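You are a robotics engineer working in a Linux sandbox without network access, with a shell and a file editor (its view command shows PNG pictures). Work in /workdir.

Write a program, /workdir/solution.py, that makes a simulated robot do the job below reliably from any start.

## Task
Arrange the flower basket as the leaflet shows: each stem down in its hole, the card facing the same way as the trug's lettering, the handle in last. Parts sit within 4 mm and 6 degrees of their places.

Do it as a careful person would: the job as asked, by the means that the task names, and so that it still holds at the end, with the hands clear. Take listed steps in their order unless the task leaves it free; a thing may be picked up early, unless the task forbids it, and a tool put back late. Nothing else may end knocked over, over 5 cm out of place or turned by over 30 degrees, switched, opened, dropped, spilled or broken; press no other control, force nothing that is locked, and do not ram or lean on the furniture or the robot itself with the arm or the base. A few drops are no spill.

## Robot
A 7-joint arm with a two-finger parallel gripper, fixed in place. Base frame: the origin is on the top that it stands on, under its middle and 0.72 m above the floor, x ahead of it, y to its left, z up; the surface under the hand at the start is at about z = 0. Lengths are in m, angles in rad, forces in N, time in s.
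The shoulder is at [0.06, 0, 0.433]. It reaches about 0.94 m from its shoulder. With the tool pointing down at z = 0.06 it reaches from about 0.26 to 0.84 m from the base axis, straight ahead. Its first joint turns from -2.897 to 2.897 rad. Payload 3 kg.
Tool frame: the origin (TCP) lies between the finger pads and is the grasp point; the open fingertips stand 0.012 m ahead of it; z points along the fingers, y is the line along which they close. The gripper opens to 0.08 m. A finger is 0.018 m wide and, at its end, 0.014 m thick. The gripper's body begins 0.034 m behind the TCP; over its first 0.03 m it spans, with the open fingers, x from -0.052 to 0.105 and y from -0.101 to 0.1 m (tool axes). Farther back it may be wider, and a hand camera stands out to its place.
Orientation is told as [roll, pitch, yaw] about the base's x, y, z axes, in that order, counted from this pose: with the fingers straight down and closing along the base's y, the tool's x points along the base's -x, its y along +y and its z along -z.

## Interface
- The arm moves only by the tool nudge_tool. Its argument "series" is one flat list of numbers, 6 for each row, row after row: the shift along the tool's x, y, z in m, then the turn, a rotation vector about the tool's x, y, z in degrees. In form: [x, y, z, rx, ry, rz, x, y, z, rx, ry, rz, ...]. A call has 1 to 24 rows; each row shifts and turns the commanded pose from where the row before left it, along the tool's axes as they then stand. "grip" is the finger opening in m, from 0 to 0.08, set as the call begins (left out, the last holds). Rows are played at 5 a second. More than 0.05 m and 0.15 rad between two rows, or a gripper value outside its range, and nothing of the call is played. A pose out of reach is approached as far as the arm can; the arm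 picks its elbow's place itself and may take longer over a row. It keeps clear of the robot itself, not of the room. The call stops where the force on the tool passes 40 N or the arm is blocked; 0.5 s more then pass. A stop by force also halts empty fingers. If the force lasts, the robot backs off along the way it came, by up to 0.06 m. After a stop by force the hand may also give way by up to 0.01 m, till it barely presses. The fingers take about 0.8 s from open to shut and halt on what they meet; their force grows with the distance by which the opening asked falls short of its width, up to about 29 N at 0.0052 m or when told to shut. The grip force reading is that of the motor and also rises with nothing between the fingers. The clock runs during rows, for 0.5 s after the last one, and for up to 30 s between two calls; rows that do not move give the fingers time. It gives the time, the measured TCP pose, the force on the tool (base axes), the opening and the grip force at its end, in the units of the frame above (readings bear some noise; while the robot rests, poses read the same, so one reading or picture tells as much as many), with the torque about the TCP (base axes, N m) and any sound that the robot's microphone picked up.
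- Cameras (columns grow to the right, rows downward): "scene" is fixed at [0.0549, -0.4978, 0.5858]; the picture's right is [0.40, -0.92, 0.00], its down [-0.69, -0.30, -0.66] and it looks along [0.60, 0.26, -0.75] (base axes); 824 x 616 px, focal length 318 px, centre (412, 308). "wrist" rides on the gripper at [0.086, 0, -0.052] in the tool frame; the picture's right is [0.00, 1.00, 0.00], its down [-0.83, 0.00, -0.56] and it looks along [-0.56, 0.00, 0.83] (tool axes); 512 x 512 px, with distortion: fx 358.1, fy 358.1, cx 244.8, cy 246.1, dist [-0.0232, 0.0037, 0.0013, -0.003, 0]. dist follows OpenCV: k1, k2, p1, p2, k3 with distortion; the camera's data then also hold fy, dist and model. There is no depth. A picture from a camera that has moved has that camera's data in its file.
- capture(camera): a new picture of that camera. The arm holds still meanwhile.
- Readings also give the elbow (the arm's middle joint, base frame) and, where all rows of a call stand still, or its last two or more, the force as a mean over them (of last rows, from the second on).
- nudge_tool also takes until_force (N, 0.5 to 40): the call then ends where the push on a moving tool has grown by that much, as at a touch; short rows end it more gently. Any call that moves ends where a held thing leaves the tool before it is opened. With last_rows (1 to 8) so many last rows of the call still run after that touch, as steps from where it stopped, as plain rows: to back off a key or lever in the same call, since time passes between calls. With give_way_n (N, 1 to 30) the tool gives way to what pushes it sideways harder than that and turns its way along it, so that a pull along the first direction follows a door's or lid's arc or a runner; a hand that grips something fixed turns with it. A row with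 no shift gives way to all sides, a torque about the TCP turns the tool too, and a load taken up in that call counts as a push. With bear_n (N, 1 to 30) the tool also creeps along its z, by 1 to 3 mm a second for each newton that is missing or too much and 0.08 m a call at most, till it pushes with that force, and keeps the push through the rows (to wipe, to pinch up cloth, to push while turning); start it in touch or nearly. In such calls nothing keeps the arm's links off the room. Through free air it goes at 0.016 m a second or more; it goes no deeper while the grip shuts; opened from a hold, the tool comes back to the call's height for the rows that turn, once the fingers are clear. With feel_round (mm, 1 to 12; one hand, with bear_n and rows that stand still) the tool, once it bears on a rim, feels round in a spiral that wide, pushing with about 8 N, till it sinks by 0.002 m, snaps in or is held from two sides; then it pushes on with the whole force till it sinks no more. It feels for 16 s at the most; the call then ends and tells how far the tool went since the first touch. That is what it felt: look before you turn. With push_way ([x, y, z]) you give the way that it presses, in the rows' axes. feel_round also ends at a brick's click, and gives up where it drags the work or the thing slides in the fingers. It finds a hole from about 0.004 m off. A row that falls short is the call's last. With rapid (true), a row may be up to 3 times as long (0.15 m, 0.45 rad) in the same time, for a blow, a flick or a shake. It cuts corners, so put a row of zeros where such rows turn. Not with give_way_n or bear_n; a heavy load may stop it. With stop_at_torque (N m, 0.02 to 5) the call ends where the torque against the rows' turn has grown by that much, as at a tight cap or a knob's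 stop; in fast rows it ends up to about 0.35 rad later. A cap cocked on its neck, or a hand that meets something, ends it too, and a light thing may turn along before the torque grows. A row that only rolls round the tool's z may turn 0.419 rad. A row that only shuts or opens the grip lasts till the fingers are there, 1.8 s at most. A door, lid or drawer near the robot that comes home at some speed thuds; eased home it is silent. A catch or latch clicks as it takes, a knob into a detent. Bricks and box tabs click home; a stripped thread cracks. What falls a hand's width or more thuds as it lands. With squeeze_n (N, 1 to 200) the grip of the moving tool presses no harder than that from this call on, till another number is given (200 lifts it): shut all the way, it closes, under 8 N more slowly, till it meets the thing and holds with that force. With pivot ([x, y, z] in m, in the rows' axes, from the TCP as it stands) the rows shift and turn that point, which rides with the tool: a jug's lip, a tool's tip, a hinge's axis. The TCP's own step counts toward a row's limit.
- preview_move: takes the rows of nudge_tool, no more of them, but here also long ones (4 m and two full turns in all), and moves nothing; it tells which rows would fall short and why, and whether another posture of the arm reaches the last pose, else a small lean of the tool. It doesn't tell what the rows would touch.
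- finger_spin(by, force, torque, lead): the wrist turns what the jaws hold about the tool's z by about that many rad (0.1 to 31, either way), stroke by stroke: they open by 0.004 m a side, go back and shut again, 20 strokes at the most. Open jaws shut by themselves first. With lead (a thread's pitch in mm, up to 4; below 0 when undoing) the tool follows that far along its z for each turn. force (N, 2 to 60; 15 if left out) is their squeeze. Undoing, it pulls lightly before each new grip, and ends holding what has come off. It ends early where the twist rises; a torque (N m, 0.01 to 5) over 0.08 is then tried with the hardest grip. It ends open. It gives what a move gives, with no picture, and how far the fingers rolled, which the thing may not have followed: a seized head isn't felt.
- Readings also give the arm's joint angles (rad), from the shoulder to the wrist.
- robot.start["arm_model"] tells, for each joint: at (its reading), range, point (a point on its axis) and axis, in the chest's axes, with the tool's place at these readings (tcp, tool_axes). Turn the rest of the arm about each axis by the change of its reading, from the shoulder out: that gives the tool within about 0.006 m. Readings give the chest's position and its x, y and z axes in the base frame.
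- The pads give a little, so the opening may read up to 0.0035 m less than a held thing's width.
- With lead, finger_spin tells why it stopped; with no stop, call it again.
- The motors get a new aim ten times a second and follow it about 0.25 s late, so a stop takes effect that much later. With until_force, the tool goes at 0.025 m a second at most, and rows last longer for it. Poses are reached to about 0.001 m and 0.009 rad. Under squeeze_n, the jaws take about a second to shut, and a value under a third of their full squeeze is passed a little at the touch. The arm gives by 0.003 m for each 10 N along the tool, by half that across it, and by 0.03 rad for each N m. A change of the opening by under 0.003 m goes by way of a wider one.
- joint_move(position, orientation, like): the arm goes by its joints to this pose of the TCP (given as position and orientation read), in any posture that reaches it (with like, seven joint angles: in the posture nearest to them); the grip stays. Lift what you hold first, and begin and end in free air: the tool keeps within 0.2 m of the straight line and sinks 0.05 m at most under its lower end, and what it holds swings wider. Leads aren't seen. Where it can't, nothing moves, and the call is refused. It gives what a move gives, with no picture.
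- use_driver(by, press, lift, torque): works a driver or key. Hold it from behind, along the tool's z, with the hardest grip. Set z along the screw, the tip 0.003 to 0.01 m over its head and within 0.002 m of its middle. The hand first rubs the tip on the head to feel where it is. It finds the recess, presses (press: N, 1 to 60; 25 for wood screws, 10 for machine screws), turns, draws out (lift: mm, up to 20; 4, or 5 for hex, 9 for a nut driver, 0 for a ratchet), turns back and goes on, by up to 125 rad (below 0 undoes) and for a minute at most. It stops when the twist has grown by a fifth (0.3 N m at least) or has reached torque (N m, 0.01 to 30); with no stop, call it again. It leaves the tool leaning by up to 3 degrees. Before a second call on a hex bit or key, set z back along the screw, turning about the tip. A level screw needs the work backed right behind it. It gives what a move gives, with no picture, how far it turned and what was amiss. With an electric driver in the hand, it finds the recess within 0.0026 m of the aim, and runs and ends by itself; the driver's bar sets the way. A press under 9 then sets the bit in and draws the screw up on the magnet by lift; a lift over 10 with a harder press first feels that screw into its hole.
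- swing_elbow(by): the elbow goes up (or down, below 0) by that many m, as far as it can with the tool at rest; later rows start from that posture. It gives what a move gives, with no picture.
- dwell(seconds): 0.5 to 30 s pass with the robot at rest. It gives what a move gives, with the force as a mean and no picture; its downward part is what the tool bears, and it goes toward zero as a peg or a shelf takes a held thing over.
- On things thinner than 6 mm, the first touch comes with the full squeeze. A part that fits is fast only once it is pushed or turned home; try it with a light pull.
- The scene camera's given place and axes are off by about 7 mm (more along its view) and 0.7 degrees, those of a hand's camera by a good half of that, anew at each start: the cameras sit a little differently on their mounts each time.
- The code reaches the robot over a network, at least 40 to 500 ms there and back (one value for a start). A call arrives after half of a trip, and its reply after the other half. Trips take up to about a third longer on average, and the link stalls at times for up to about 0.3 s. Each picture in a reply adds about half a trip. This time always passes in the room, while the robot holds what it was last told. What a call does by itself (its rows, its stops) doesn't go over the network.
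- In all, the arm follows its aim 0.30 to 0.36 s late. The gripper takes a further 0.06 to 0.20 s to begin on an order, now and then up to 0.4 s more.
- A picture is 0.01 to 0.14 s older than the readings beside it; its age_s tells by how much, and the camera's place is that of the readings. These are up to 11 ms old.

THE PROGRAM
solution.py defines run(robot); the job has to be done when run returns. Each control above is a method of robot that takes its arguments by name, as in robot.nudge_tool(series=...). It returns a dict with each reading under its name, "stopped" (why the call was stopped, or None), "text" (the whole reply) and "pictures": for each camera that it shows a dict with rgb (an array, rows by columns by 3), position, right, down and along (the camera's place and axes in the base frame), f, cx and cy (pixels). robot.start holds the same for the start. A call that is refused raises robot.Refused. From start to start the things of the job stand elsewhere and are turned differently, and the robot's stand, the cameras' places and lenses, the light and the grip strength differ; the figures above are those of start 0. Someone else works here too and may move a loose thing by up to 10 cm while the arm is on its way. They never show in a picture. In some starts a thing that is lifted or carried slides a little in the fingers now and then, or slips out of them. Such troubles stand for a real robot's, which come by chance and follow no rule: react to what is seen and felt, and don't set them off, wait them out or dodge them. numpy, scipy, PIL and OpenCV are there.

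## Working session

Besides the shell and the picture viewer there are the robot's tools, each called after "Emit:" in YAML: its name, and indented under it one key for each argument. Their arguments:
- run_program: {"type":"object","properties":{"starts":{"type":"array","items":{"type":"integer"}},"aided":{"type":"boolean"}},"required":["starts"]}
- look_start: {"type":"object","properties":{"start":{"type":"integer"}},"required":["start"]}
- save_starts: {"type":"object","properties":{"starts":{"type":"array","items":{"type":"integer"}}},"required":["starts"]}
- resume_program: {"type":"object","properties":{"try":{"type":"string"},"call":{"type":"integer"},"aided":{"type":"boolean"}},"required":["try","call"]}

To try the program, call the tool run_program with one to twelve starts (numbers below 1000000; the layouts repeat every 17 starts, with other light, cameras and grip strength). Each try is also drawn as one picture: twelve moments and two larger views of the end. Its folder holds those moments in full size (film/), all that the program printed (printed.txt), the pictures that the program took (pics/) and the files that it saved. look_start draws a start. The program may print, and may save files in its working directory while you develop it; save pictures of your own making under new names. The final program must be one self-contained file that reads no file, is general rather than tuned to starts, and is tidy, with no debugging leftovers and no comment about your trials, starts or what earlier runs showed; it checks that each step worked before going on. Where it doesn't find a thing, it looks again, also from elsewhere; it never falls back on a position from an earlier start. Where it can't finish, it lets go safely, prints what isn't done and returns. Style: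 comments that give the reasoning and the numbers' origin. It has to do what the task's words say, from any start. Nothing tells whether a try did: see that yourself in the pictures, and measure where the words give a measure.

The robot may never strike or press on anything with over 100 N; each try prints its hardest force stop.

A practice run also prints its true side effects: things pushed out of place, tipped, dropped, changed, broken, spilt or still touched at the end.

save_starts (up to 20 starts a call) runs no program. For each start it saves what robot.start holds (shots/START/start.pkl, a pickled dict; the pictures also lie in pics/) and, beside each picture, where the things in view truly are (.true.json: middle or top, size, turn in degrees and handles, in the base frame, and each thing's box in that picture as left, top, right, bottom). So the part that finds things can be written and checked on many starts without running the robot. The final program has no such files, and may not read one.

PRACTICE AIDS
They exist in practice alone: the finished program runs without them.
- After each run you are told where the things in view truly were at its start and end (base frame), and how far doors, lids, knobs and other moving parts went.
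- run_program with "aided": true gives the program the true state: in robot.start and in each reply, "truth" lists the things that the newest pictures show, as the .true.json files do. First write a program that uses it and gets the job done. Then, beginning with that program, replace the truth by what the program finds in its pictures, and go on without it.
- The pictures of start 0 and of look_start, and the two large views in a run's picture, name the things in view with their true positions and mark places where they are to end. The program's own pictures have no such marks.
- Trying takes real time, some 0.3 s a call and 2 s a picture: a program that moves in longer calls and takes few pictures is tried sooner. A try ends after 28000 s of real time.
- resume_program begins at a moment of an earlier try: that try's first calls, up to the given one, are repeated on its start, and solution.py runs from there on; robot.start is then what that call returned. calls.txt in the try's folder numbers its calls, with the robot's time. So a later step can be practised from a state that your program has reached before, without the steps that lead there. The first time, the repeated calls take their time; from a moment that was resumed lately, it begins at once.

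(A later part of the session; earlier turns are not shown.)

```bash
cd /workdir; cat parts/00_head.py parts/10_geometry.py parts/20_clearance.py parts/30_arm.py
```

```text
"""Arranges the flower basket as its leaflet shows."""
import itertools
from collections import namedtuple

import cv2
import numpy as np
from scipy import ndimage, optimize
from scipy.spatial.transform import Rotation


# ---------------------------------------------------------------------------------------------
# Geometry. Poses are 4 x 4 matrices; most helpers also take stacks of them.
# ---------------------------------------------------------------------------------------------

UP = np.array([0.0, 0.0, 1.0])
TOOL_DOWN = np.diag([-1.0, 1.0, -1.0])  # the tool's axes at roll = pitch = yaw = 0


class Trouble(Exception):
    """A step could not be done; the message says which."""


def norm(vectors):
    return np.linalg.norm(vectors, axis=-1)


def unit(vectors):
    vectors = np.asarray(vectors, float)
    return vectors / np.maximum(norm(vectors), 1e-12)[..., None]


def heading(angle):
    """The level unit vector at this angle from the base's x."""
    return np.stack([np.cos(angle), np.sin(angle), np.zeros_like(angle, float)], -1)


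def spin(vectors):
    """The rotation matrices of rotation vectors."""
    vectors = np.asarray(vectors, float)
    return Rotation.from_rotvec(vectors.reshape(-1, 3)).as_matrix().reshape(*vectors.shape, 3)


def turn_of(rotations):
    """The rotation vectors of rotation matrices."""
    flat = Rotation.from_matrix(rotations.reshape(-1, 3, 3))
    return flat.as_rotvec().reshape(rotations.shape[:-1])


def pose(position=(0, 0, 0), rotation=np.eye(3)):
    position, rotation = np.asarray(position, float), np.asarray(rotation, float)
    result = np.zeros(np.broadcast_shapes(position.shape[:-1], rotation.shape[:-2]) + (4, 4))
    result[..., :3, :3], result[..., :3, 3], result[..., 3, 3] = rotation, position, 1
    return result


def flat_pose(x, y, yaw, z=0.0):
    return pose((x, y, z), spin(yaw * UP))


def yaw_of(frame):
    return np.arctan2(frame[1, 0], frame[0, 0])


def inverse(frames):
    back = np.swapaxes(frames[..., :3, :3], -1, -2)
    return pose(-(back @ frames[..., :3, 3:])[..., 0], back)


def carry(frames, points):
    """Points given in a frame (or in each of a stack of frames), told in its parent's axes."""
    points = np.asarray(points, float)
    if frames.ndim == 2 or points.ndim == 1:
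        return np.einsum("...ij,...j->...i", frames[..., :3, :3], points) + frames[..., :3, 3]
    return points @ np.swapaxes(frames[..., :3, :3], -1, -2) + frames[..., None, :3, 3]


def shifted(frames, offset):
    return pose(frames[..., :3, 3] + offset, frames[..., :3, :3])


def gap_between(a, b):
    """How far apart two poses are: in m and in rad."""
    turn = turn_of(np.swapaxes(a[..., :3, :3], -1, -2) @ b[..., :3, :3])
    return norm(a[..., :3, 3] - b[..., :3, 3]), norm(turn)


def straight(start, end, step, turn):
    """Poses on the straight way to end, at most step and turn apart; start is left out."""
    length, angle = gap_between(start, end)
    count = int(max(1, np.ceil(length / step), np.ceil(angle / turn)))
    share = np.arange(1, count + 1)[:, None] / count
    whole = turn_of(start[:3, :3].T @ end[:3, :3])
    return pose(start[:3, 3] + share * (end[:3, 3] - start[:3, 3]),
                start[:3, :3] @ spin(share * whole))


def across(axis):
    """Two unit vectors square to axis and to each other; the first is level."""
    level = np.cross(UP, axis)
    first = unit(level) if norm(level) > 1e-6 else np.array([0.0, 1.0, 0.0])
    return first, np.cross(axis, first)


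# ---------------------------------------------------------------------------------------------
# Clearance. Things are boxes and balls; the hand is boxes along its own axes, the arm balls.
# ---------------------------------------------------------------------------------------------

NO_BALLS = np.zeros((0, 4))
Shape = namedtuple("Shape", "boxes balls", defaults=((), NO_BALLS))


def box(frame, low, high):
    """The box between two corners given in frame, as its middle's pose and its half sizes."""
    low, high = np.asarray(low, float), np.asarray(high, float)
    return frame @ pose((low + high) / 2), np.abs(high - low) / 2


def rod(start, end, radius):
    """A round bar as a row of balls (x, y, z, radius), a radius apart."""
    count = int(np.ceil(norm(np.subtract(end, start)) / radius)) + 1
    return np.column_stack([np.linspace(start, end, count), np.full(count, radius)])


def carry_balls(frame, balls):
    return np.column_stack([carry(frame, balls[:, :3]), balls[:, 3]])


# The hand as (low corner, high corner, room to leave), in the tool's axes. The spans are the
# data sheet's, split into parts as the scene camera shows them. The arm tracks to 1 mm and
# 0.01 rad, so the room grows from 1.5 mm at the fingers to 10 mm at the wrist.
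HAND_PARTS = (
    ((-0.023, -0.102, -0.060), (0.023, 0.102, -0.034), 0.004),   # body, finger side
    ((-0.032, -0.104, -0.125), (0.032, 0.104, -0.060), 0.006),   # body, flange side, cable
    ((-0.053, -0.020, -0.082), (-0.020, 0.020, -0.042), 0.004),  # box on its back
    ((0.074, -0.014, -0.082), (0.110, 0.014, -0.044), 0.004),    # camera
    ((0.020, -0.007, -0.100), (0.080, 0.007, -0.064), 0.004),    # camera's boom
    ((-0.046, -0.097, -0.150), (0.046, 0.046, -0.098), 0.008),   # last link with its buttons
    ((-0.046, -0.046, -0.260), (0.046, 0.046, -0.150), 0.010),   # wrist
)
# A finger as (half width, thickness, from z, to z): it thickens toward its root.
FINGER_PARTS = ((0.009, 0.0145, -0.009, 0.012), (0.010, 0.021, -0.020, -0.009),
                (0.0105, 0.027, -0.036, -0.020))
FINGER_ROOM = 0.0015
ARM_ROOM = 0.015
# The robot's own stand, as the scene camera shows it: plate with its foot, base, mast.
STAND = Shape([box(np.eye(4), (-0.200, -0.140, 0.0), (0.153, 0.218, 0.102)),
               box(np.eye(4), (-0.100, -0.100, 0.1), (0.140, 0.100, 0.250)),
               box(np.eye(4), (-0.010, -0.075, 0.2), (0.130, 0.075, 0.500)),
               box(np.eye(4), (-0.190, 0.130, 0.1), (-0.110, 0.210, 1.200))])
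TABLE_TOP = Shape([box(np.eye(4), (-3, -3, -1), (3, 3, 0))])


def hand_boxes(opening, fingers=True, body=True):
    """Middles, half sizes and the room to leave, for the hand at a finger opening."""
    parts = list(HAND_PARTS) if body else []
    if fingers:
        parts += [((-half, side * opening / 2, low), (half, side * (opening / 2 + thick), high),
                   FINGER_ROOM) for side in (-1, 1) for half, thick, low, high in FINGER_PARTS]
    low, high, room = (np.array(column, float) for column in zip(*parts))
    return (low + high) / 2, np.abs(high - low) / 2, room


def outside(offsets, halves):
    """Signed distance from boxes, of points told from their middles along their axes."""
    excess = np.abs(offsets) - halves
    return norm(np.maximum(excess, 0)) + np.minimum(excess.max(-1), 0)


def boxes_apart(frames, halves, middles, own_halves):
    """Widest gap over the 15 separating axes between boxes at frames (n) and each of some
    boxes (m) that lie along the axes: n x m, below 0 where they overlap."""
    rotation = frames[:, :3, :3]
    slant = np.abs(rotation)
    offset = frames[:, None, :3, 3] - middles
    gap = (np.abs(offset) - own_halves - (slant @ halves[..., None])[:, None, :, 0]).max(-1)
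    gap = np.maximum(gap, (np.abs(offset @ rotation) - halves[:, None] - own_halves @ slant).max(-1))
    theirs = slant[:, :, [1, 2, 0]] * halves[:, None, [2, 0, 1]] \
        + slant[:, :, [2, 0, 1]] * halves[:, None, [1, 2, 0]]
    for i, j, k in ((0, 1, 2), (1, 2, 0), (2, 0, 1)):
        span = np.abs(offset[..., k, None] * rotation[:, None, j]
                      - offset[..., j, None] * rotation[:, None, k])
        ours = own_halves[:, j, None] * slant[:, None, k] + own_halves[:, k, None] * slant[:, None, j]
        length = np.sqrt(np.maximum(1 - rotation[:, None, i] ** 2, 0))
        edge = (span - ours - theirs[:, None, i]) / np.maximum(length, 1e-3)
        gap = np.maximum(gap, np.where(length > 1e-3, edge, -np.inf).max(-1))
    return gap


class Obstacles:
    """A set of shapes that the hand, the arm and what they hold must keep off."""

    FAR = 0.06  # gaps wider than this are all alike

    def __init__(self, shapes):
        self.shapes = list(shapes)
        boxes = [each for shape in self.shapes for each in shape.boxes]
        self.frames = np.array([frame for frame, _ in boxes]).reshape(-1, 4, 4)
        self.halves = np.array([half for _, half in boxes]).reshape(-1, 3)
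        self.back = inverse(self.frames)
        self.clusters = [shape.balls for shape in self.shapes if len(shape.balls)]

    def _from_boxes(self, points):
        """Distance of each point (n) from each box (m): n x m."""
        return outside(carry(self.back, points), self.halves[:, None]).T

    def point_gap(self, points):
        """Distance from each point to the nearest shape, up to FAR at least."""
        flat = points.reshape(-1, 3)
        gap = self._from_boxes(flat).min(1, initial=1.0)
        for balls in self.clusters:
            middle = balls[:, :3].mean(0)
            reach = (norm(balls[:, :3] - middle) + balls[:, 3]).max()
            near = norm(flat - middle) < reach + 2.5 * self.FAR
            apart = norm(flat[near, None] - balls[:, :3]) - balls[:, 3]
            gap[near] = np.minimum(gap[near], apart.min(1))
        return gap.reshape(points.shape[:-1])

    def hand_gap(self, tools, hand):
        """What is left, beyond the room it needs, between the hand and the shapes at each pose."""
        middles, halves, room = hand
        gap, back = np.full(len(tools), self.FAR), inverse(tools)
        # A ball of 0.19 m round the middle of the hand's body holds all of it.
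        core, reach = carry(tools, (0.0, 0.0, -0.11)), 0.19 + self.FAR
        which, other = np.nonzero(self._from_boxes(core) < reach)
        apart = boxes_apart(back[which] @ self.frames[other], self.halves[other], middles, halves)
        np.minimum.at(gap, which, (apart - room).min(1))
        for balls in self.clusters:
            middle = balls[:, :3].mean(0)
            size = (norm(balls[:, :3] - middle) + balls[:, 3]).max()
            rough = outside(carry(back, middle)[:, None] - middles, halves) - size - room
            which, part = np.nonzero(rough < gap[:, None])
            local = carry(back[which], balls[:, :3]) - middles[part, None]
            apart = (outside(local, halves[part, None]) - balls[:, 3]).min(1) - room[part]
            np.minimum.at(gap, which, apart)
        return gap

    def load_gap(self, tools, load):
        """The same for balls that ride with the tool."""
        if not len(load):
            return np.full(len(tools), self.FAR)
        return np.minimum((self.point_gap(carry(tools, load[:, :3])) - load[:, 3]).min(1), self.FAR)

    def hides(self, eyes, target, spare=0.03):
        """Whether a shape stands between each eye and target, short of the last stretch."""
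        way = eyes - target
        share = np.linspace(spare / norm(way), 1, 30).T
        return self.point_gap(target + share[..., None] * way[:, None]).min(1) < 0.004


# ---------------------------------------------------------------------------------------------
# The arm: its kinematics, ways between poses, and the calls that move it.
# ---------------------------------------------------------------------------------------------

OPEN = 0.08


class Chain:
    """Forward and inverse kinematics from the arm model that the robot gives."""

    SPARE = 0.06  # rad to keep from a joint's ends; the model is good to about 0.01 rad

    def __init__(self, start):
        model = start["arm_model"]
        chest = pose(start["chest position"], np.transpose(start["chest axes"]))
        self.rest = np.array(model["at"])
        self.low, self.high = np.transpose(model["range"])
        self.axes = unit(np.array(model["axis"]) @ chest[:3, :3].T)
        self.points = carry(chest, model["point"])
        self.tool = chest @ pose(model["tcp"], np.transpose(model["tool_axes"]))
        self.crosses = np.cross(np.eye(3), self.axes[:, None])
        # Balls round the links, each with the joint it rides on: upper arm, elbow, forearm,
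        # wrist. The forearm's flat half and the wrist's cap lie on the right of the arm.
        shoulder, upper, elbow, wrist = self.points[1:5]
        left, along = self.axes[5], self.axes[4]
        self.links = [(2, rod((shoulder + upper) / 2, upper, 0.07)),
                      (3, rod(elbow - 0.05 * self.axes[3], elbow + 0.05 * self.axes[3], 0.07)),
                      (4, rod(wrist - 0.33 * along, wrist - 0.2 * along, 0.065)),
                      (4, rod(wrist - 0.2 * along - 0.05 * left, wrist - 0.08 * left, 0.045)),
                      (5, rod(wrist - 0.07 * left, wrist, 0.058))]

    def motions(self, joints):
        """How each link has moved from the model's posture: n x 7 poses."""
        angle = (joints - self.rest)[..., None, None]
        rotation = np.eye(3) + np.sin(angle) * self.crosses \
            + (1 - np.cos(angle)) * (self.crosses @ self.crosses)
        result = pose(self.points - (rotation @ self.points[..., None])[..., 0], rotation)
        for joint in range(1, 7):
            result[:, joint] = result[:, joint - 1] @ result[:, joint]
        return result

    def forward(self, joints):
        return self.motions(joints)[:, 6] @ self.tool

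    def link_balls(self, joints):
        moved = self.motions(joints)
        middles = np.concatenate([carry(moved[:, j], balls[:, :3]) for j, balls in self.links], 1)
        return middles, np.concatenate([balls[:, 3] for _, balls in self.links])

    def spare(self, joints):
        return np.minimum(joints - self.low, self.high - joints).min(-1)

    def strain(self, joints):
        """A cost that is low for postures with the elbow up and all joints off their ends."""
        near = np.maximum(0.45 - np.minimum(joints - self.low, self.high - joints), 0)
        return 6 * (near ** 2).sum(-1) + 0.12 * joints[..., 2] ** 2 + 0.04 * joints[..., 4] ** 2 \
            + 2 * np.maximum(0.7 - joints[..., 3], 0)

    def solve(self, joints, tools, rounds, ease=0.0):
        """Damped least-squares steps toward the tool poses, and whether each got there. With
        ease the elbow also swings to less strain; without, it moves least, as the robot's does."""
        for _ in range(rounds):
            moved = self.motions(joints)
            now = moved[:, 6] @ self.tool
            axes = (moved[..., :3, :3] @ self.axes[..., None])[..., 0]
            points = (moved[..., :3, :3] @ self.points[..., None])[..., 0] + moved[..., :3, 3]
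            # Turns count as the shift they cause 0.3 m away.
            columns = np.concatenate([np.cross(axes, now[:, None, :3, 3] - points), 0.3 * axes], -1)
            turn = turn_of(tools[:, :3, :3] @ np.swapaxes(now[:, :3, :3], 1, 2))
            error = np.concatenate([tools[:, :3, 3] - now[:, :3, 3], 0.3 * turn], -1)
            push = np.maximum(0.45 - (joints - self.low), 0) - np.maximum(0.45 - (self.high - joints), 0)
            wish = ease * (3 * push - joints * (0, 0, 0.12, 0, 0.04, 0, 0))
            rows = np.swapaxes(columns, 1, 2)
            damping = (2e-5 + 0.05 * (error ** 2).sum(-1))[:, None, None] * np.eye(6)
            wanted = error[..., None] - rows @ wish[..., None]
            step = wish + (columns @ np.linalg.solve(rows @ columns + damping, wanted))[..., 0]
            step /= np.maximum(np.abs(step).max(-1, keepdims=True) / 0.5, 1)
            joints = np.clip(joints + step, self.low + self.SPARE, self.high - self.SPARE)
        length, angle = gap_between(self.forward(joints), tools)
        return joints, (length < 0.0015) & (angle < 0.01)

    def postures(self, tools, now):
        """Postures for each tool pose, from several first guesses: n x guesses x 7, and which hold."""
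        shapes = np.array([(0, 0.2, 0, 2.2, 0, 0.8, 0), (0.6, 0.3, -0.7, 2.2, 1.2, 1.0, 0),
                           (-0.6, 0.3, 0.7, 2.2, -1.2, 1.0, 0), (0.9, 0.6, -1.2, 2.3, -1.3, 0.8, 0),
                           (-0.9, 0.6, 1.2, 2.3, 1.3, 0.8, 0)])
        wrist = carry(tools, (0.0, 0.0, -0.2)) - self.points[0]
        guess = np.tile(shapes, (len(tools), 1, 1))
        guess[..., 0] += np.arctan2(wrist[:, 1], wrist[:, 0])[:, None]
        guess = np.concatenate([guess, np.tile(now, (len(tools), 1, 1))], 1).reshape(-1, 7)
        goals = np.repeat(tools, len(shapes) + 1, 0)
        # The last joint starts at the roll that fits best, taken within its range.
        left = np.swapaxes(self.forward(guess)[:, :3, :3], 1, 2) @ goals[:, :3, :3]
        roll = guess[:, 6] + np.arctan2(left[:, 1, 0] - left[:, 0, 1], left[:, 0, 0] + left[:, 1, 1])
        middle = (self.low[6] + self.high[6]) / 2
        guess[:, 6] = (roll - middle + np.pi) % (2 * np.pi) - np.pi + middle
        joints, _ = self.solve(np.clip(guess, self.low, self.high), goals, 22, ease=0.35)
        joints, good = self.solve(joints, goals, 5)
        return joints.reshape(len(tools), -1, 7), good.reshape(len(tools), -1)

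    def track(self, joints, way):
        """The postures along a row of close poses, or None if the arm cannot follow it."""
        result, joints = [], joints[None]
        for tool in way:
            after, good = self.solve(joints, tool[None], 3)
            if not good[0] or np.abs(after - joints).max() > 0.45:
                return None
            joints = after
            result.append(joints[0])
        return np.array(result)


class Arm:
    """The robot, with its last readings and the pose that it was last told."""

    def __init__(self, robot):
        self.robot, self.chain = robot, Chain(robot.start)
        self.load = NO_BALLS  # what the hand holds, in the tool's axes
        self._read(robot.start)
        self.aim, self.opening = self.tool, self.width

    def _read(self, reply):
        rotation = Rotation.from_euler("xyz", reply["orientation"]).as_matrix() @ TOOL_DOWN
        self.tool = pose(reply["position"], rotation)
        self.joints = np.array(reply["joint angles"])
        self.width, self.force = reply["grip_width"], np.array(reply["wrist_force"])
        self.stopped = reply["stopped"]

    # -- Calls ---------------------------------------------------------------------------------

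    def _play(self, way, rest=1, **options):
        """Plays close poses as rows, then rests; tells whether the tool got there unhindered."""
        way = np.concatenate([way, np.repeat(way[-1:], rest, 0)])
        for first in range(0, len(way), 24):
            part = way[first:first + 24]
            steps = inverse(np.concatenate([self.aim[None], part[:-1]])) @ part
            rows = np.column_stack([steps[:, :3, 3], np.degrees(turn_of(steps[:, :3, :3]))])
            self._read(self.robot.nudge_tool(series=rows.round(6).ravel().tolist(), **options))
            self.aim = part[-1]
            if self.stopped:
                break
        length, angle = gap_between(self.aim, self.tool)
        if self.stopped or length > 0.006 or angle > 0.04:
            self.aim = self.tool
            return False
        return True

    def line(self, *stops, step=0.035, **options):
        """Goes straight from stop to stop at step m a row (a row lasts 0.2 s)."""
        corners = [self.aim, *stops]
        turn = min(0.13, 4 * step)
        return self._play(np.concatenate([straight(a, b, step, turn)
                                          for a, b in zip(corners, corners[1:])]), **options)

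    def shift(self, offset, **options):
        return self.line(shifted(self.aim, offset), **options)

    def trim(self, point, goal, within=0.0004):
        """Brings a point that rides with the tool to goal. Joint friction leaves about 0.7 mm
        after any move, and a full correction overshoots, so it corrects by 70 % at a time."""
        for _ in range(4):
            error = goal - carry(self.tool, point)
            if norm(error[:2]) < within and abs(error[2]) < 2 * within:
                break
            self.shift(0.7 * error)

    def grip(self, opening, **options):
        """Sets the opening and waits for the fingers; returns the width that they then read."""
        self.opening = float(np.clip(opening, 0, OPEN))
        self._play(self.aim[None], rest=0, grip=self.opening, **options)
        return self.width

    def swing(self, joints, tool):
        """Goes by the joints to a pose; tells whether it got there in the posture asked."""
        angles = Rotation.from_matrix(tool[:3, :3] @ TOOL_DOWN).as_euler("xyz")
        try:
            self._read(self.robot.joint_move(position=tool[:3, 3].tolist(),
                                             orientation=angles.tolist(), like=joints.tolist()))
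        except self.robot.Refused:
            return False
        arrived = not self.stopped and gap_between(tool, self.tool)[0] < 0.006
        self.aim = tool if arrived else self.tool
        return arrived

    # -- Ways ----------------------------------------------------------------------------------

    def body_gap(self, joints, obstacles):
        """What is left between the arm's links and the obstacles, beyond the room they need."""
        middles, radii = self.chain.link_balls(joints)
        others = Obstacles(shape for shape in obstacles.shapes if shape is not STAND)
        gap = (others.point_gap(middles) - radii).min(1) - ARM_ROOM
        # Only the forearm and the wrist can swing down to the stand.
        far = len(self.chain.links[0][1]) + len(self.chain.links[1][1])
        to_stand = (Obstacles([STAND]).point_gap(middles[:, far:]) - radii[far:]).min(1)
        return np.minimum(gap, to_stand)

    def _gaps(self, tools, joints, obstacles):
        hand = hand_boxes(max(self.opening, self.width))
        return np.minimum.reduce([obstacles.hand_gap(tools, hand), self.body_gap(joints, obstacles),
                                  obstacles.load_gap(tools, self.load)])

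    def _straight_way(self, joints, start, end, obstacles, room):
        """The posture after a straight move that keeps room from the obstacles, else None.
        Near an end that is itself closer than that, the move only has to come no closer."""
        way = np.concatenate([start[None], straight(start, end, 0.015, 0.08)])
        postures = self.chain.track(joints, way)
        if postures is None:
            return None
        gaps = self._gaps(way, postures, obstacles)
        from_start, to_end = (norm(way[:, :3, 3] - each[:3, 3]) for each in (start, end))
        need = np.minimum(gaps[0] + 0.1 * from_start, gaps[-1] + 0.1 * to_end) - 0.002
        return postures[-1] if (gaps >= np.minimum(need, room)).all() else None

    def _swing_way(self, start, end, obstacles):
        """The postures to swing through, or None if the swing is not clear by 25 mm."""
        share = np.linspace(0, 1, int(np.abs(end - start).max() / 0.05) + 2)[:, None]
        postures = start + share * (end - start)
        tools = self.chain.forward(postures)
        if self._gaps(tools, postures, obstacles).min() < 0.025:
            return None
        # The robot refuses a swing that strays 0.2 m from the line or dips 0.05 m: split those.
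        places = tools[:, :3, 3]
        stray = norm(places - (places[0] + share * (places[-1] - places[0]))).max()
        if stray < 0.13 and places[:, 2].min() > min(places[0, 2], places[-1, 2]) - 0.03:
            return [end]
        halves = [self._swing_way(a, b, obstacles)
                  for a, b in ((start, (start + end) / 2), ((start + end) / 2, end))]
        return None if None in halves else halves[0] + halves[1]

    def _exits(self, joints, tool, obstacles):
        """Poses in free air that can be reached straight from a pose, nearest first."""
        inward = unit((self.chain.points[0] - tool[:3, 3]) * (1, 1, 0))
        reach = norm((tool[:3, 3] - self.chain.points[0])[:2])
        found = []
        for rise in (0.0, 0.07, 0.14, 0.22, 0.3):
            sideways = [0 * UP, -0.4 * rise * tool[:3, 2], np.clip(reach - 0.45, -0.4 * rise, 0.6 * rise) * inward]
            for offset in sideways if rise else sideways[:1]:
                end = shifted(tool, rise * UP + offset)
                after = self._straight_way(joints, tool, end, obstacles, 0.008)
                if after is not None and self._gaps(end[None], after[None], obstacles)[0] > 0.027:
                    found.append((rise, after, end))
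                    break
        return found

    def _hubs(self, first, last):
        """Postures with the hand high and near the base, to pass through on a long way."""
        def azimuth(joints):
            x, y, _ = self.chain.forward(joints[None])[0, :3, 3] - self.chain.points[0]
            return np.arctan2(y, x)
        return [np.array([azimuth(joints), lean, 0, bend, 0, np.pi - bend - lean, (first[6] + last[6]) / 2])
                for lean, bend in ((-0.45, 2.35), (-0.1, 1.9)) for joints in (first, last, (first + last) / 2)]

    def route(self, joints, tool, obstacles, onward=()):
        """Legs to a pose, each (posture or None for a straight move, pose); None if there is no
        way. A straight move is taken if the arm can also follow the onward poses after it."""
        length, angle = gap_between(self.aim, tool)
        if length < 0.35 and angle < 1.7:
            after = self._straight_way(self.joints, self.aim, tool, obstacles, 0.012)
            if after is not None and self.chain.strain(after) < self.chain.strain(joints) + 0.3 \
                    and self.follows(after, [tool, *onward], obstacles):
                return [(None, tool)]
        pairs = sorted(itertools.product(self._exits(self.joints, self.aim, obstacles),
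                                         self._exits(joints, tool, obstacles)),
                       key=lambda pair: pair[0][0] + pair[1][0])
        for by_hub in (False, True):
            for (rise, first, out), (sink, last, into) in pairs[::-1][:4] if by_hub else pairs:
                for via in [[hub] for hub in self._hubs(first, last)] if by_hub else [[]]:
                    corners, swings = [first, *via, last], []
                    for a, b in zip(corners, corners[1:]):
                        part = self._swing_way(a, b, obstacles)
                        if part is None:
                            break
                        swings += part
                    else:
                        legs = [(each, self.chain.forward(each[None])[0]) for each in swings[:-1]]
                        return [(None, out)] * (rise > 0) + legs + [(last, into)] \
                            + [(None, tool)] * (sink > 0)
        return None

    def follows(self, joints, stops, obstacles):
        """Whether the arm can go straight through the stops with its links clear."""
        way = [stops[0][None]] + [straight(a, b, 0.02, 0.1) for a, b in zip(stops, stops[1:])]
        postures = self.chain.track(joints, np.concatenate(way))
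        return postures is not None and self.body_gap(postures, obstacles).min() > 0

    def travel(self, legs):
        """Goes along a route; tells whether it got to the end."""
        return all(self.line(tool) if joints is None else self.swing(joints, tool)
                   for joints, tool in legs)

    def reachable(self, tools, obstacles, effort=0.1):
        """For each pose the best posture and its cost (infinite where there is none)."""
        joints, good = self.chain.postures(tools, self.joints)
        cost = self.chain.strain(joints) + effort * np.abs(joints - self.joints).max(-1)
        gap = np.full(good.shape, -1.0)
        gap[good] = self.body_gap(joints[good], obstacles)
        cost = np.where(gap > 0, cost + 20 * np.maximum(0.02 - gap, 0), np.inf)
        best = cost.argmin(1)
        return joints[np.arange(len(tools)), best], cost.min(1)


    def go_to_any(self, tools, costs, obstacles):
        """Goes to the cheapest of some poses that is clear and within reach, if there is one."""
        gap = np.minimum(obstacles.hand_gap(tools, hand_boxes(max(self.opening, self.width))),
                         obstacles.load_gap(tools, self.load))
        costs = np.where(gap > 0.015, costs + 10 * np.maximum(0.03 - gap, 0), np.inf)
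        order = np.argsort(costs)[:np.isfinite(costs).sum()]
        for first in range(0, min(len(order), 400), 80):
            batch = order[first:first + 80]
            joints, strain = self.reachable(tools[batch], obstacles)
            for best in np.argsort(costs[batch] + strain)[:min(3, np.isfinite(strain).sum())]:
                legs = self.route(joints[best], tools[batch[best]], obstacles)
                if legs is not None and self.travel(legs):
                    return True
        return False
```

```bash
cd /workdir; cat parts/40_picture.py parts/50_table.py parts/60_look.py parts/65_things.py
```

```text
# ---------------------------------------------------------------------------------------------
# Pictures: where their pixels look, and what colour they are.
# ---------------------------------------------------------------------------------------------

# Hue, how far it may be off, and the least and most saturation of each material, read from
# pictures with the colour cast taken out. The table and the walls stay under 0.1 of saturation.
COLOURS = {"blue": (205, 18, 0.16, 2), "green": (120, 66, 0.05, 2), "wood": (28, 13, 0.25, 0.78),
           "yellow": (44, 12, 0.62, 2), "purple": (272, 24, 0.20, 2), "pink": (334, 14, 0.20, 0.58),
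           "red": (353, 11, 0.55, 2)}


def ramp(values, level, width):
    """Goes from 0 to 1 as values pass level, over width."""
    return np.clip((values - level) / width + 0.5, 0, 1)


class Camera:
    """What is learnt about one camera in this run: its colour cast and its mounting error."""

    def __init__(self):
        self.error, self.balance = np.eye(4), None

    def learn_colours(self, rgb):
        """Takes the darker greys of a picture for the table."""
        pixels = rgb[::4, ::4].reshape(-1, 3) + 1.0
        top = pixels.max(1)
        grey = pixels[(pixels.min(1) > 0.72 * top) & (top > 30)]
        grey = grey[grey[:, 1] < 1.5 * np.percentile(grey[:, 1], 15)]
        self.balance = np.median(grey[:, 1:2] / grey, 0)


class Picture:
    """A picture with its lens's distortion taken out."""

    def __init__(self, data, camera):
        self.camera, self.focal, self.masks = camera, data["f"], {}
        self.lens = np.array([[data["f"], 0, data["cx"]], [0, data.get("fy", data["f"]), data["cy"]], [0, 0, 1]])
        axes = np.column_stack([data["right"], data["down"], data["along"]])
        self.given = pose(data["position"], Rotation.from_matrix(axes).as_matrix())
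        rgb = np.ascontiguousarray(data["rgb"], np.uint8)
        source = cv2.initUndistortRectifyMap(self.lens, np.array(data.get("dist", np.zeros(5)), float),
                                             None, self.lens, rgb.shape[1::-1], cv2.CV_32FC1)
        self.rgb = cv2.remap(rgb, *source, cv2.INTER_CUBIC, borderMode=cv2.BORDER_REPLICATE)
        self.clear = np.full(rgb.shape[:2], 255, np.uint8)  # 0 where the fingers are
        if camera.balance is None:
            camera.learn_colours(self.rgb)

    @property
    def frame(self):
        return self.given @ self.camera.error

    @property
    def eye(self):
        return self.frame[:3, 3]

    def pixels(self, points):
        """Where points fall in the picture; outside it if they are behind the camera."""
        frame = self.frame
        scaled = self.lens @ frame[:3, :3].T @ (np.reshape(points, (-1, 3)) - frame[:3, 3]).T
        pixels = np.where(scaled[2] > 0.005, scaled[:2] / np.maximum(scaled[2], 0.005), -1000)
        return np.clip(pixels, -3000, 3000).T.reshape(np.shape(points)[:-1] + (2,))

    def rays(self, pixels):
        scaled = np.column_stack([pixels, np.ones(len(pixels))])
        return unit(scaled @ np.linalg.inv(self.lens).T) @ self.frame[:3, :3].T

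    def scale(self, points):
        """Pixels to a metre at these points."""
        return self.focal / np.maximum((points - self.eye) @ self.frame[:3, 2], 0.01)

    def blank(self, points):
        """Leaves out the part of the picture that a convex body covers, with 4 pixels to spare."""
        hull = cv2.convexHull(self.pixels(points).round().astype(np.int32))
        cv2.fillConvexPoly(self.clear, hull, 0)
        cv2.polylines(self.clear, [hull], True, 0, 8)

    def shows(self, pixels):
        return self.sample(self.clear, pixels) > 0.99

    @staticmethod
    def sample(image, pixels):
        """An image's values between its pixels, with 255 as 1; 0 outside it."""
        count = pixels.size // 2
        rows = np.zeros((count // 4096 + 1, min(count + 1, 4096), 2), np.float32)  # remap's size limit
        rows.reshape(-1, 2)[:count] = pixels.reshape(-1, 2)
        values = cv2.remap(image, rows, None, cv2.INTER_LINEAR).reshape(-1, *image.shape[2:])
        return values[:count].reshape(pixels.shape[:-1] + image.shape[2:]) / np.float32(255)

    def balanced(self):
        """The picture without its colour cast, smoothed just enough to quiet the grain."""
        return cv2.GaussianBlur(self.rgb * self.camera.balance.astype(np.float32), (0, 0), 0.7) + 3

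    def mask(self, colour):
        """How well each pixel fits a colour, from 0 to 255."""
        if not self.masks:
            rgb = self.balanced()
            hue, saturation, value = cv2.split(cv2.cvtColor(rgb, cv2.COLOR_RGB2HSV))
            fits = {name: ramp(-np.abs((hue - middle + 180) % 360 - 180), -off, 6)
                    * ramp(saturation, least, 0.1) * ramp(-saturation, -most, 0.1)
                    for name, (middle, off, least, most) in COLOURS.items()}
            # A thin stem blurs into its ground. Grey, wood and the trug's blue all have their
            # green halfway between their red and blue, so any more than that is the stem's.
            fits["green"] *= ramp(1 - (rgb[..., 0] + rgb[..., 2]) / (2 * rgb[..., 1]), 0.11, 0.1)
            # The light varies more than twofold over the table, so paper and petals are told by
            # being greyish and brighter than what is round them, or by lying on wood.
            around = cv2.blur(cv2.erode(cv2.blur(value, (7, 7)), np.ones((15, 15))), (51, 51))
            bright = ramp(value / around + 0.5 * cv2.blur(fits["wood"], (41, 41)), 1.5, 0.3)
            fits["pale"] = bright * ramp(-saturation, -0.3, 0.08) * (1 - fits["blue"]) * (1 - fits["green"])
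            self.masks = {name: (255 * fit).astype(np.uint8) for name, fit in fits.items()}
        return self.masks[colour]

# ---------------------------------------------------------------------------------------------
# A first, rough map: where on the table there are things at all.
# ---------------------------------------------------------------------------------------------

CELL = 0.01
_LINE = np.arange(-1.1, 1.1, CELL)
GROUND = np.stack([*np.meshgrid(_LINE, _LINE, indexing="ij"), np.zeros((len(_LINE),) * 2)], -1)


def disc(radius):
    return cv2.getStructuringElement(cv2.MORPH_ELLIPSE, (2 * radius + 1,) * 2)


def coloured_ground(picture):
    """The cells of GROUND under big coloured things that have dark, grey table round them.
    That leaves out the leaflet's prints and whatever lies on the wooden table next door."""
    places = GROUND + 0.02 * UP
    pixels, way = picture.pixels(places), picture.eye - places
    seen = picture.shows(pixels) & (norm(way[..., :2]) < 2.2 * way[..., 2]) & (norm(GROUND) < 1.0)
    _, saturation, value = cv2.split(cv2.cvtColor(255 * picture.sample(picture.balanced(), pixels), cv2.COLOR_RGB2HSV))
    coloured = seen & (saturation > 0.27) & (value > 20)
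    labels, count = ndimage.label(cv2.morphologyEx(coloured.astype(np.uint8), cv2.MORPH_OPEN, disc(2)))
    found = np.zeros_like(seen)
    for index in range(1, count + 1):
        blob = (labels == index).astype(np.uint8)
        rim = seen & (cv2.dilate(blob, disc(4)) > cv2.dilate(blob, disc(1)))
        dark = (saturation[rim] < 0.27) & (value[rim] < 1.1 * np.percentile(value[blob > 0], 80))
        if 0.007 < blob.sum() * CELL ** 2 < 0.25 and dark.sum() > 0.58 * rim.sum():
            found |= blob > 0
    return found


def fence(corners):
    """Walls round the convex hull of places known to be inside the room."""
    hull = cv2.convexHull(np.asarray(corners, np.float32)[:, :2].copy())
    hull = cv2.approxPolyDP(hull, 0.015, True)[:, 0].astype(float)
    walls = []
    for a, b in zip(hull, np.roll(hull, -1, 0)):
        out = unit((b[1] - a[1], a[0] - b[0]))
        out *= np.sign(out @ (a - hull.mean(0)))
        walls.append(box(flat_pose(*a, np.arctan2(out[1], out[0])), (0, -3, -1), (1, 3, 2)))
    return Shape(walls)



# ---------------------------------------------------------------------------------------------
# Looking: bringing the hand's camera to where it sees a place.
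# ---------------------------------------------------------------------------------------------


def cone(*tilts, count=12):
    """Upward directions at these tilts from the vertical, count of them round each."""
    round_about = heading(np.arange(count) * 2 * np.pi / count)
    return np.concatenate([np.cos(tilt) * UP + np.sin(tilt) * round_about if tilt else UP[None]
                           for tilt in tilts])


def blank_fingers(picture, tool, width):
    for middle, half, _ in zip(*hand_boxes(width, body=False)):
        picture.blank(carry(tool, corners(middle - half, middle + half)))


class Eyes:
    """Takes pictures, and keeps those of the hand's camera."""

    def __init__(self, robot, arm):
        self.robot, self.arm, self.pictures = robot, arm, []
        self.wrist, self.scene = Camera(), Camera()
        first = Picture(robot.start["pictures"]["wrist"], Camera())
        self.mount = inverse(arm.tool) @ first.given

    def overview(self):
        return Picture(self.robot.capture(camera="scene")["pictures"]["scene"], self.scene)

    def snap(self):
        picture = Picture(self.robot.capture(camera="wrist")["pictures"]["wrist"], self.wrist)
        blank_fingers(picture, self.arm.tool, self.arm.width)
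        self.pictures.append(picture)
        return picture

    def look(self, target, directions, distances, obstacles, costs=0.0):
        """A picture of target from one of the directions (each may have a cost) and distances
        (the first is best), or None if the arm gets to none of them."""
        eyes = target + np.multiply.outer(distances, directions).reshape(-1, 3)
        cost = np.add.outer(0.25 * np.arange(len(distances)), costs + np.zeros(len(directions))).ravel()
        cost = cost + 3 * obstacles.hides(eyes, target)
        along = unit(target - eyes)
        right = unit(np.cross(along, (0.6, 0.8, 0.01)))
        axes = np.stack([right, np.cross(along, right), along], -1)
        rolls = spin(np.arange(12)[:, None] * np.pi / 6 * UP)
        tools = (pose(eyes[:, None], axes[:, None] @ rolls) @ inverse(self.mount)).reshape(-1, 4, 4)
        # Poses with the fingers pointing down are the easiest on the arm's wrist.
        cost = np.repeat(cost, len(rolls)) + 0.5 * (1 + tools[:, 2, 2]) \
            + 0.05 * gap_between(self.arm.aim, tools)[1]
        return self.snap() if self.arm.go_to_any(tools, cost, obstacles) else None


# ---------------------------------------------------------------------------------------------
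# The things of the job. Their measures were taken from calibrated pictures of the hand's camera.
# ---------------------------------------------------------------------------------------------

# A convex piece of one colour; its outline is checked every spacing m and counts by trust.
Part = namedtuple("Part", "colour points spacing trust", defaults=(0.004, 1.0))
# parts: what a fit sees; shape: what the hand keeps off; marks: for a search, each a colour, points
# that have it and points that do not; anchor: (colours, point, radius), where a search begins;
# turns: the orientations that it tries.
Kind = namedtuple("Kind", "name parts shape marks anchor turns")


class Thing:
    def __init__(self, kind, frame):
        self.kind, self.frame = kind, frame

    def shape(self, frame=None):
        frame = self.frame if frame is None else frame
        boxes, balls = self.kind.shape
        return Shape([(frame @ own, half) for own, half in boxes], carry_balls(frame, balls))


def lattice(xs, ys, zs):
    return np.array(list(itertools.product(*map(np.atleast_1d, (xs, ys, zs)))), float)


def corners(low, high, bevel=0.0):
    middle, half = np.add(low, high) / 2, np.subtract(high, low) / 2
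    insets = bevel * (1 - np.eye(3)) if bevel else np.zeros((1, 3))
    return (middle + lattice(*[(-1, 1)] * 3) * (half - insets[:, None])).reshape(-1, 3)


def lathe(*profile, count=20):
    """Rings round the z axis, each given as (z, radius) in mm."""
    ring = heading(np.arange(count) * 2 * np.pi / count)
    return np.concatenate([z * UP + radius * ring for z, radius in profile]) / 1000


def tube(start, end, radius):
    first, second = across(unit(np.subtract(end, start)))
    ring = lathe((0, 1000 * radius), count=12)[:, :2] @ np.array([first, second])
    return np.concatenate([start + ring, end + ring])


def rim(half_x, half_y, z):
    """Points round a rectangle."""
    return np.concatenate([lattice(half_x * np.linspace(-0.85, 0.85, 5), (-half_y, half_y), z),
                           lattice((-half_x, half_x), half_y * np.linspace(-0.7, 0.7, 3), z)])


def solid(*spans):
    return [box(np.eye(4), low, high) for low, high in spans]


def yaws(step, whole=360):
    return spin(np.radians(np.arange(0, whole, step))[:, None] * UP)


ON_ITS_BACK = spin((-np.pi / 2, 0, 0))

# The trug: origin under its middle, x along it, the lettering on its -y side.
TRUG_SPAN = (-0.1255, -0.0375, 0), (0.1255, 0.0375, 0.05)
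TRUG = Kind("trug", [Part("blue", corners(*TRUG_SPAN))], Shape(solid(TRUG_SPAN)),
            [("blue", rim(0.118, 0.031, 0.048), rim(0.15, 0.062, 0.04))],
            (("blue", "green"), (0, 0, 0.045), None), yaws(6, 180))
TRUG_FLOOR = 0.012

# The brick: origin under its middle, x along it; five holes in each of two rows.
BRICK_SPAN = (-0.1, -0.027, 0), (0.1, 0.027, 0.058)
BRICK = Kind("brick", [Part("green", corners(*BRICK_SPAN, 0.0012))], Shape(solid(BRICK_SPAN)),
             [("green", rim(0.092, 0.02, 0.05), rim(0.125, 0.052, 0.045))],
             (("green",), (0, 0, 0.05), None), yaws(6, 180))
BRICK_TOP, HOLE_PITCH, HOLE_ROW, HOLE_DEPTH = 0.058, 0.04, 0.016, 0.028

# The two boards: origin under the middle; the flowers' one has three rails, the other three blocks.
BOARD_SPAN = (-0.145, -0.1, 0), (0.145, 0.1, 0.008)
RAILS = [((-half, y - 0.012, 0), (half, y + 0.012, 0.034))
         for half, y in ((0.117, -0.06), (0.117, 0.01), (0.062, 0.075))]
BLOCKS = [((x - 0.013, y - 0.013, 0), (x + 0.013, y + 0.013, 0.036))
          for x, y in ((-0.113, 0.07), (0.113, 0.07), (0, 0.023))]
RACK, BOARD = (Kind(name, [Part("wood", corners(*BOARD_SPAN), 0.008)], Shape(solid(BOARD_SPAN, *on_it)),
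                    [("wood", rim(0.135, 0.09, 0.008), rim(0.165, 0.12, 0.008))],
                    (("wood", "green"), (0, 0, 0.008), None), yaws(6, 180))
               for name, on_it in (("flower board", RAILS), ("handle board", BLOCKS)))

# The leaflet: origin under the middle of its front foot, y toward the wall. It leans back.
LEAFLET_LEAN, LEAFLET_HALF, LEAFLET_HEIGHT, LEAFLET_DEPTH = 0.468, 0.21, 0.297, 0.193
SHEET = pose(rotation=spin((-LEAFLET_LEAN, 0, 0)))
LEAFLET = Kind(
    "leaflet", [Part("pale", carry(SHEET, lattice((-LEAFLET_HALF, LEAFLET_HALF), 0, (0, LEAFLET_HEIGHT))), 0.008)],
    Shape([box(SHEET, (-LEAFLET_HALF, -0.003, 0), (LEAFLET_HALF, 0.1, LEAFLET_HEIGHT + 0.003))]),
    [("pale", carry(SHEET, lattice(np.linspace(-0.2, 0.2, 12), 0, 0.012)), lattice(np.linspace(-0.2, 0.2, 12), -0.015, 0)),
     *[("pale", *(carry(SHEET, lattice(side * x, 0, (0.015, 0.035, 0.055, 0.075))) for x in (0.198, 0.235)))
       for side in (-1, 1)]],
    (("pale",), (0, 0.006, 0.012), None), yaws(5))

# The handle: origin between the tips of its legs, x along its bar, z up.
LEG_X, BAR_Z, CANE, WRAP, WRAP_HALF, BEND = 0.113, 0.195, 0.005, 0.007, 0.036, 0.06
_ANGLES = np.linspace(0, np.pi / 2, 5)
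_HALF_ARCH = np.array([(LEG_X, 0, 0.028), (LEG_X, 0, 0.08), *np.column_stack(
    [LEG_X - BEND + BEND * np.cos(_ANGLES), 0 * _ANGLES, BAR_Z - BEND + BEND * np.sin(_ANGLES)]),
    (WRAP_HALF, 0, BAR_Z)])
CANES = [(a * (side, 1, 1), b * (side, 1, 1)) for side in (-1, 1) for a, b in zip(_HALF_ARCH, _HALF_ARCH[1:])]
TIPS = [(np.array((x, 0, 0)), np.array((x, 0, 0.028))) for x in (-LEG_X, LEG_X)]
_WRAP = (-WRAP_HALF, 0, BAR_Z), (WRAP_HALF, 0, BAR_Z)
HANDLE = Kind(
    "handle", [Part("purple", tube(*_WRAP, WRAP), 0.002)] + [Part("wood", tube(a, b, CANE)) for a, b in CANES],
    Shape(balls=np.concatenate([rod(*_WRAP, WRAP)] + [rod(a, b, CANE + 0.001) for a, b in CANES + TIPS])),
    [("purple", lattice(np.linspace(-0.03, 0.03, 7), 0, BAR_Z),
      np.concatenate([lattice((-0.048, 0.048), 0, BAR_Z), lattice(0, (-0.02, 0.02), BAR_Z)])),
     ("wood", np.array([(a + b) / 2 for a, b in CANES]), lattice((-0.14, 0.14), 0, (0.1, 0.17)))],
    (("purple",), (0, 0, BAR_Z), 0.018), np.concatenate([yaws(3, 180), yaws(3) @ ON_ITS_BACK]))

# The card: origin at the tip of its pick, z up, the print on its -y side.
CARD_SPAN = (-0.02, -0.0015, 0.044), (0.02, 0.0015, 0.074)
CARD = Kind(
    "card", [Part("pale", corners(*CARD_SPAN), 0.002)],
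    Shape(solid(CARD_SPAN), rod((0, 0, 0.002), (0, 0, 0.044), 0.0025)),
    [("pale", lattice((-0.016, -0.008, 0.008, 0.016), 0, (0.048, 0.059, 0.07)),
      np.concatenate([lattice((-0.028, 0.028), 0, (0.05, 0.068)), lattice((-0.012, 0.012), 0, (0.034, 0.084))])),
     ("wood", lattice(0, 0, (0.01, 0.02, 0.03, 0.038)), lattice(0, 0, 0.059))],
    (("pale",), (0, 0, 0.059), 0.017), np.concatenate([yaws(6, 180), yaws(6) @ ON_ITS_BACK]))

# Flowers: origin at the stem's tip, z toward the head. A search tries 1500 even directions.
STEM = 0.0021
_RISE = np.linspace(-0.9999, 0.9999, 1500)
_AXES = heading(np.arange(1500) * 2.39996) * np.sqrt(1 - _RISE[:, None] ** 2) + _RISE[:, None] * UP
ANY_AXIS = spin(unit(np.cross(UP, _AXES)) * np.arccos(_RISE)[:, None])


def flower(name, colours, calyx, head):
    """A flower from the (z, radius) profiles of its calyx and its head, in mm."""
    neck, (widest, radius) = calyx[0][0], max(head, key=lambda ring: ring[1])
    middle = (head[0][0] + head[-1][0]) / 2
    parts = [Part("green", lathe((0, 1.2), (2, 1000 * STEM), (neck, 1000 * STEM), count=12), 0.002),
             Part(colours[0], lathe(*head), 0.002, 0.15), Part("green", lathe(*calyx), 0.002, 0.15)]
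    along = np.linspace(3, calyx[-1][0], 12)
    inner = [(z, 0.7 * r) for z, r in head[1:] if r > 0.6 * radius]
    marks = [(colours[0], lathe(*inner, count=6), lathe((widest, 1.4 * radius + 6), count=8)),
             ("green", lattice(0, 0, along / 1000), lathe((along[3], 12), (along[6], 12), count=5))]
    balls = [rod((0, 0, STEM), (0, 0, neck / 1000), STEM)]
    for z, r in calyx + head:
        ring = lathe((z, max(r - 3, 0)), count=int(max(1, 1.3 * (r - 3))))
        balls.append(np.column_stack([ring, np.full(len(ring), 0.003)]))
    return Kind(name, parts, Shape(balls=np.concatenate(balls)), marks,
                (colours, (0, 0, middle / 1000), max(radius, 14) / 1000), ANY_AXIS)


_ROSE = [(46.5, 4), (51, 7)], [(52.5, 8), (56, 12), (60, 14.5), (66, 14.5), (70, 11), (71.7, 4)]
RED_ROSE, PINK_ROSE = flower("red rose", ("red",), *_ROSE), flower("pink rose", ("pink",), *_ROSE)
DAISY = flower("daisy", ("pale", "yellow"), [(86.5, 4.5), (93, 7)], [(94, 5), (97, 13), (102, 19.5), (105, 18)])
SUNFLOWER = flower("sunflower", ("yellow",), [(120.5, 4.5), (127, 7)], [(128, 7), (131, 17), (136, 27), (139, 26)])
LAVENDER = flower("lavender", ("purple",), [(86, 2.1), (88, 2.5)],
                  [(88, 3), (95, 8), (103, 8), (112, 8), (121, 7.5), (130, 7), (138, 6), (145, 3)])
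STANDING = (0.02, 0.02, 1e-5, 1e-5, 1e-5, 0.2)
```

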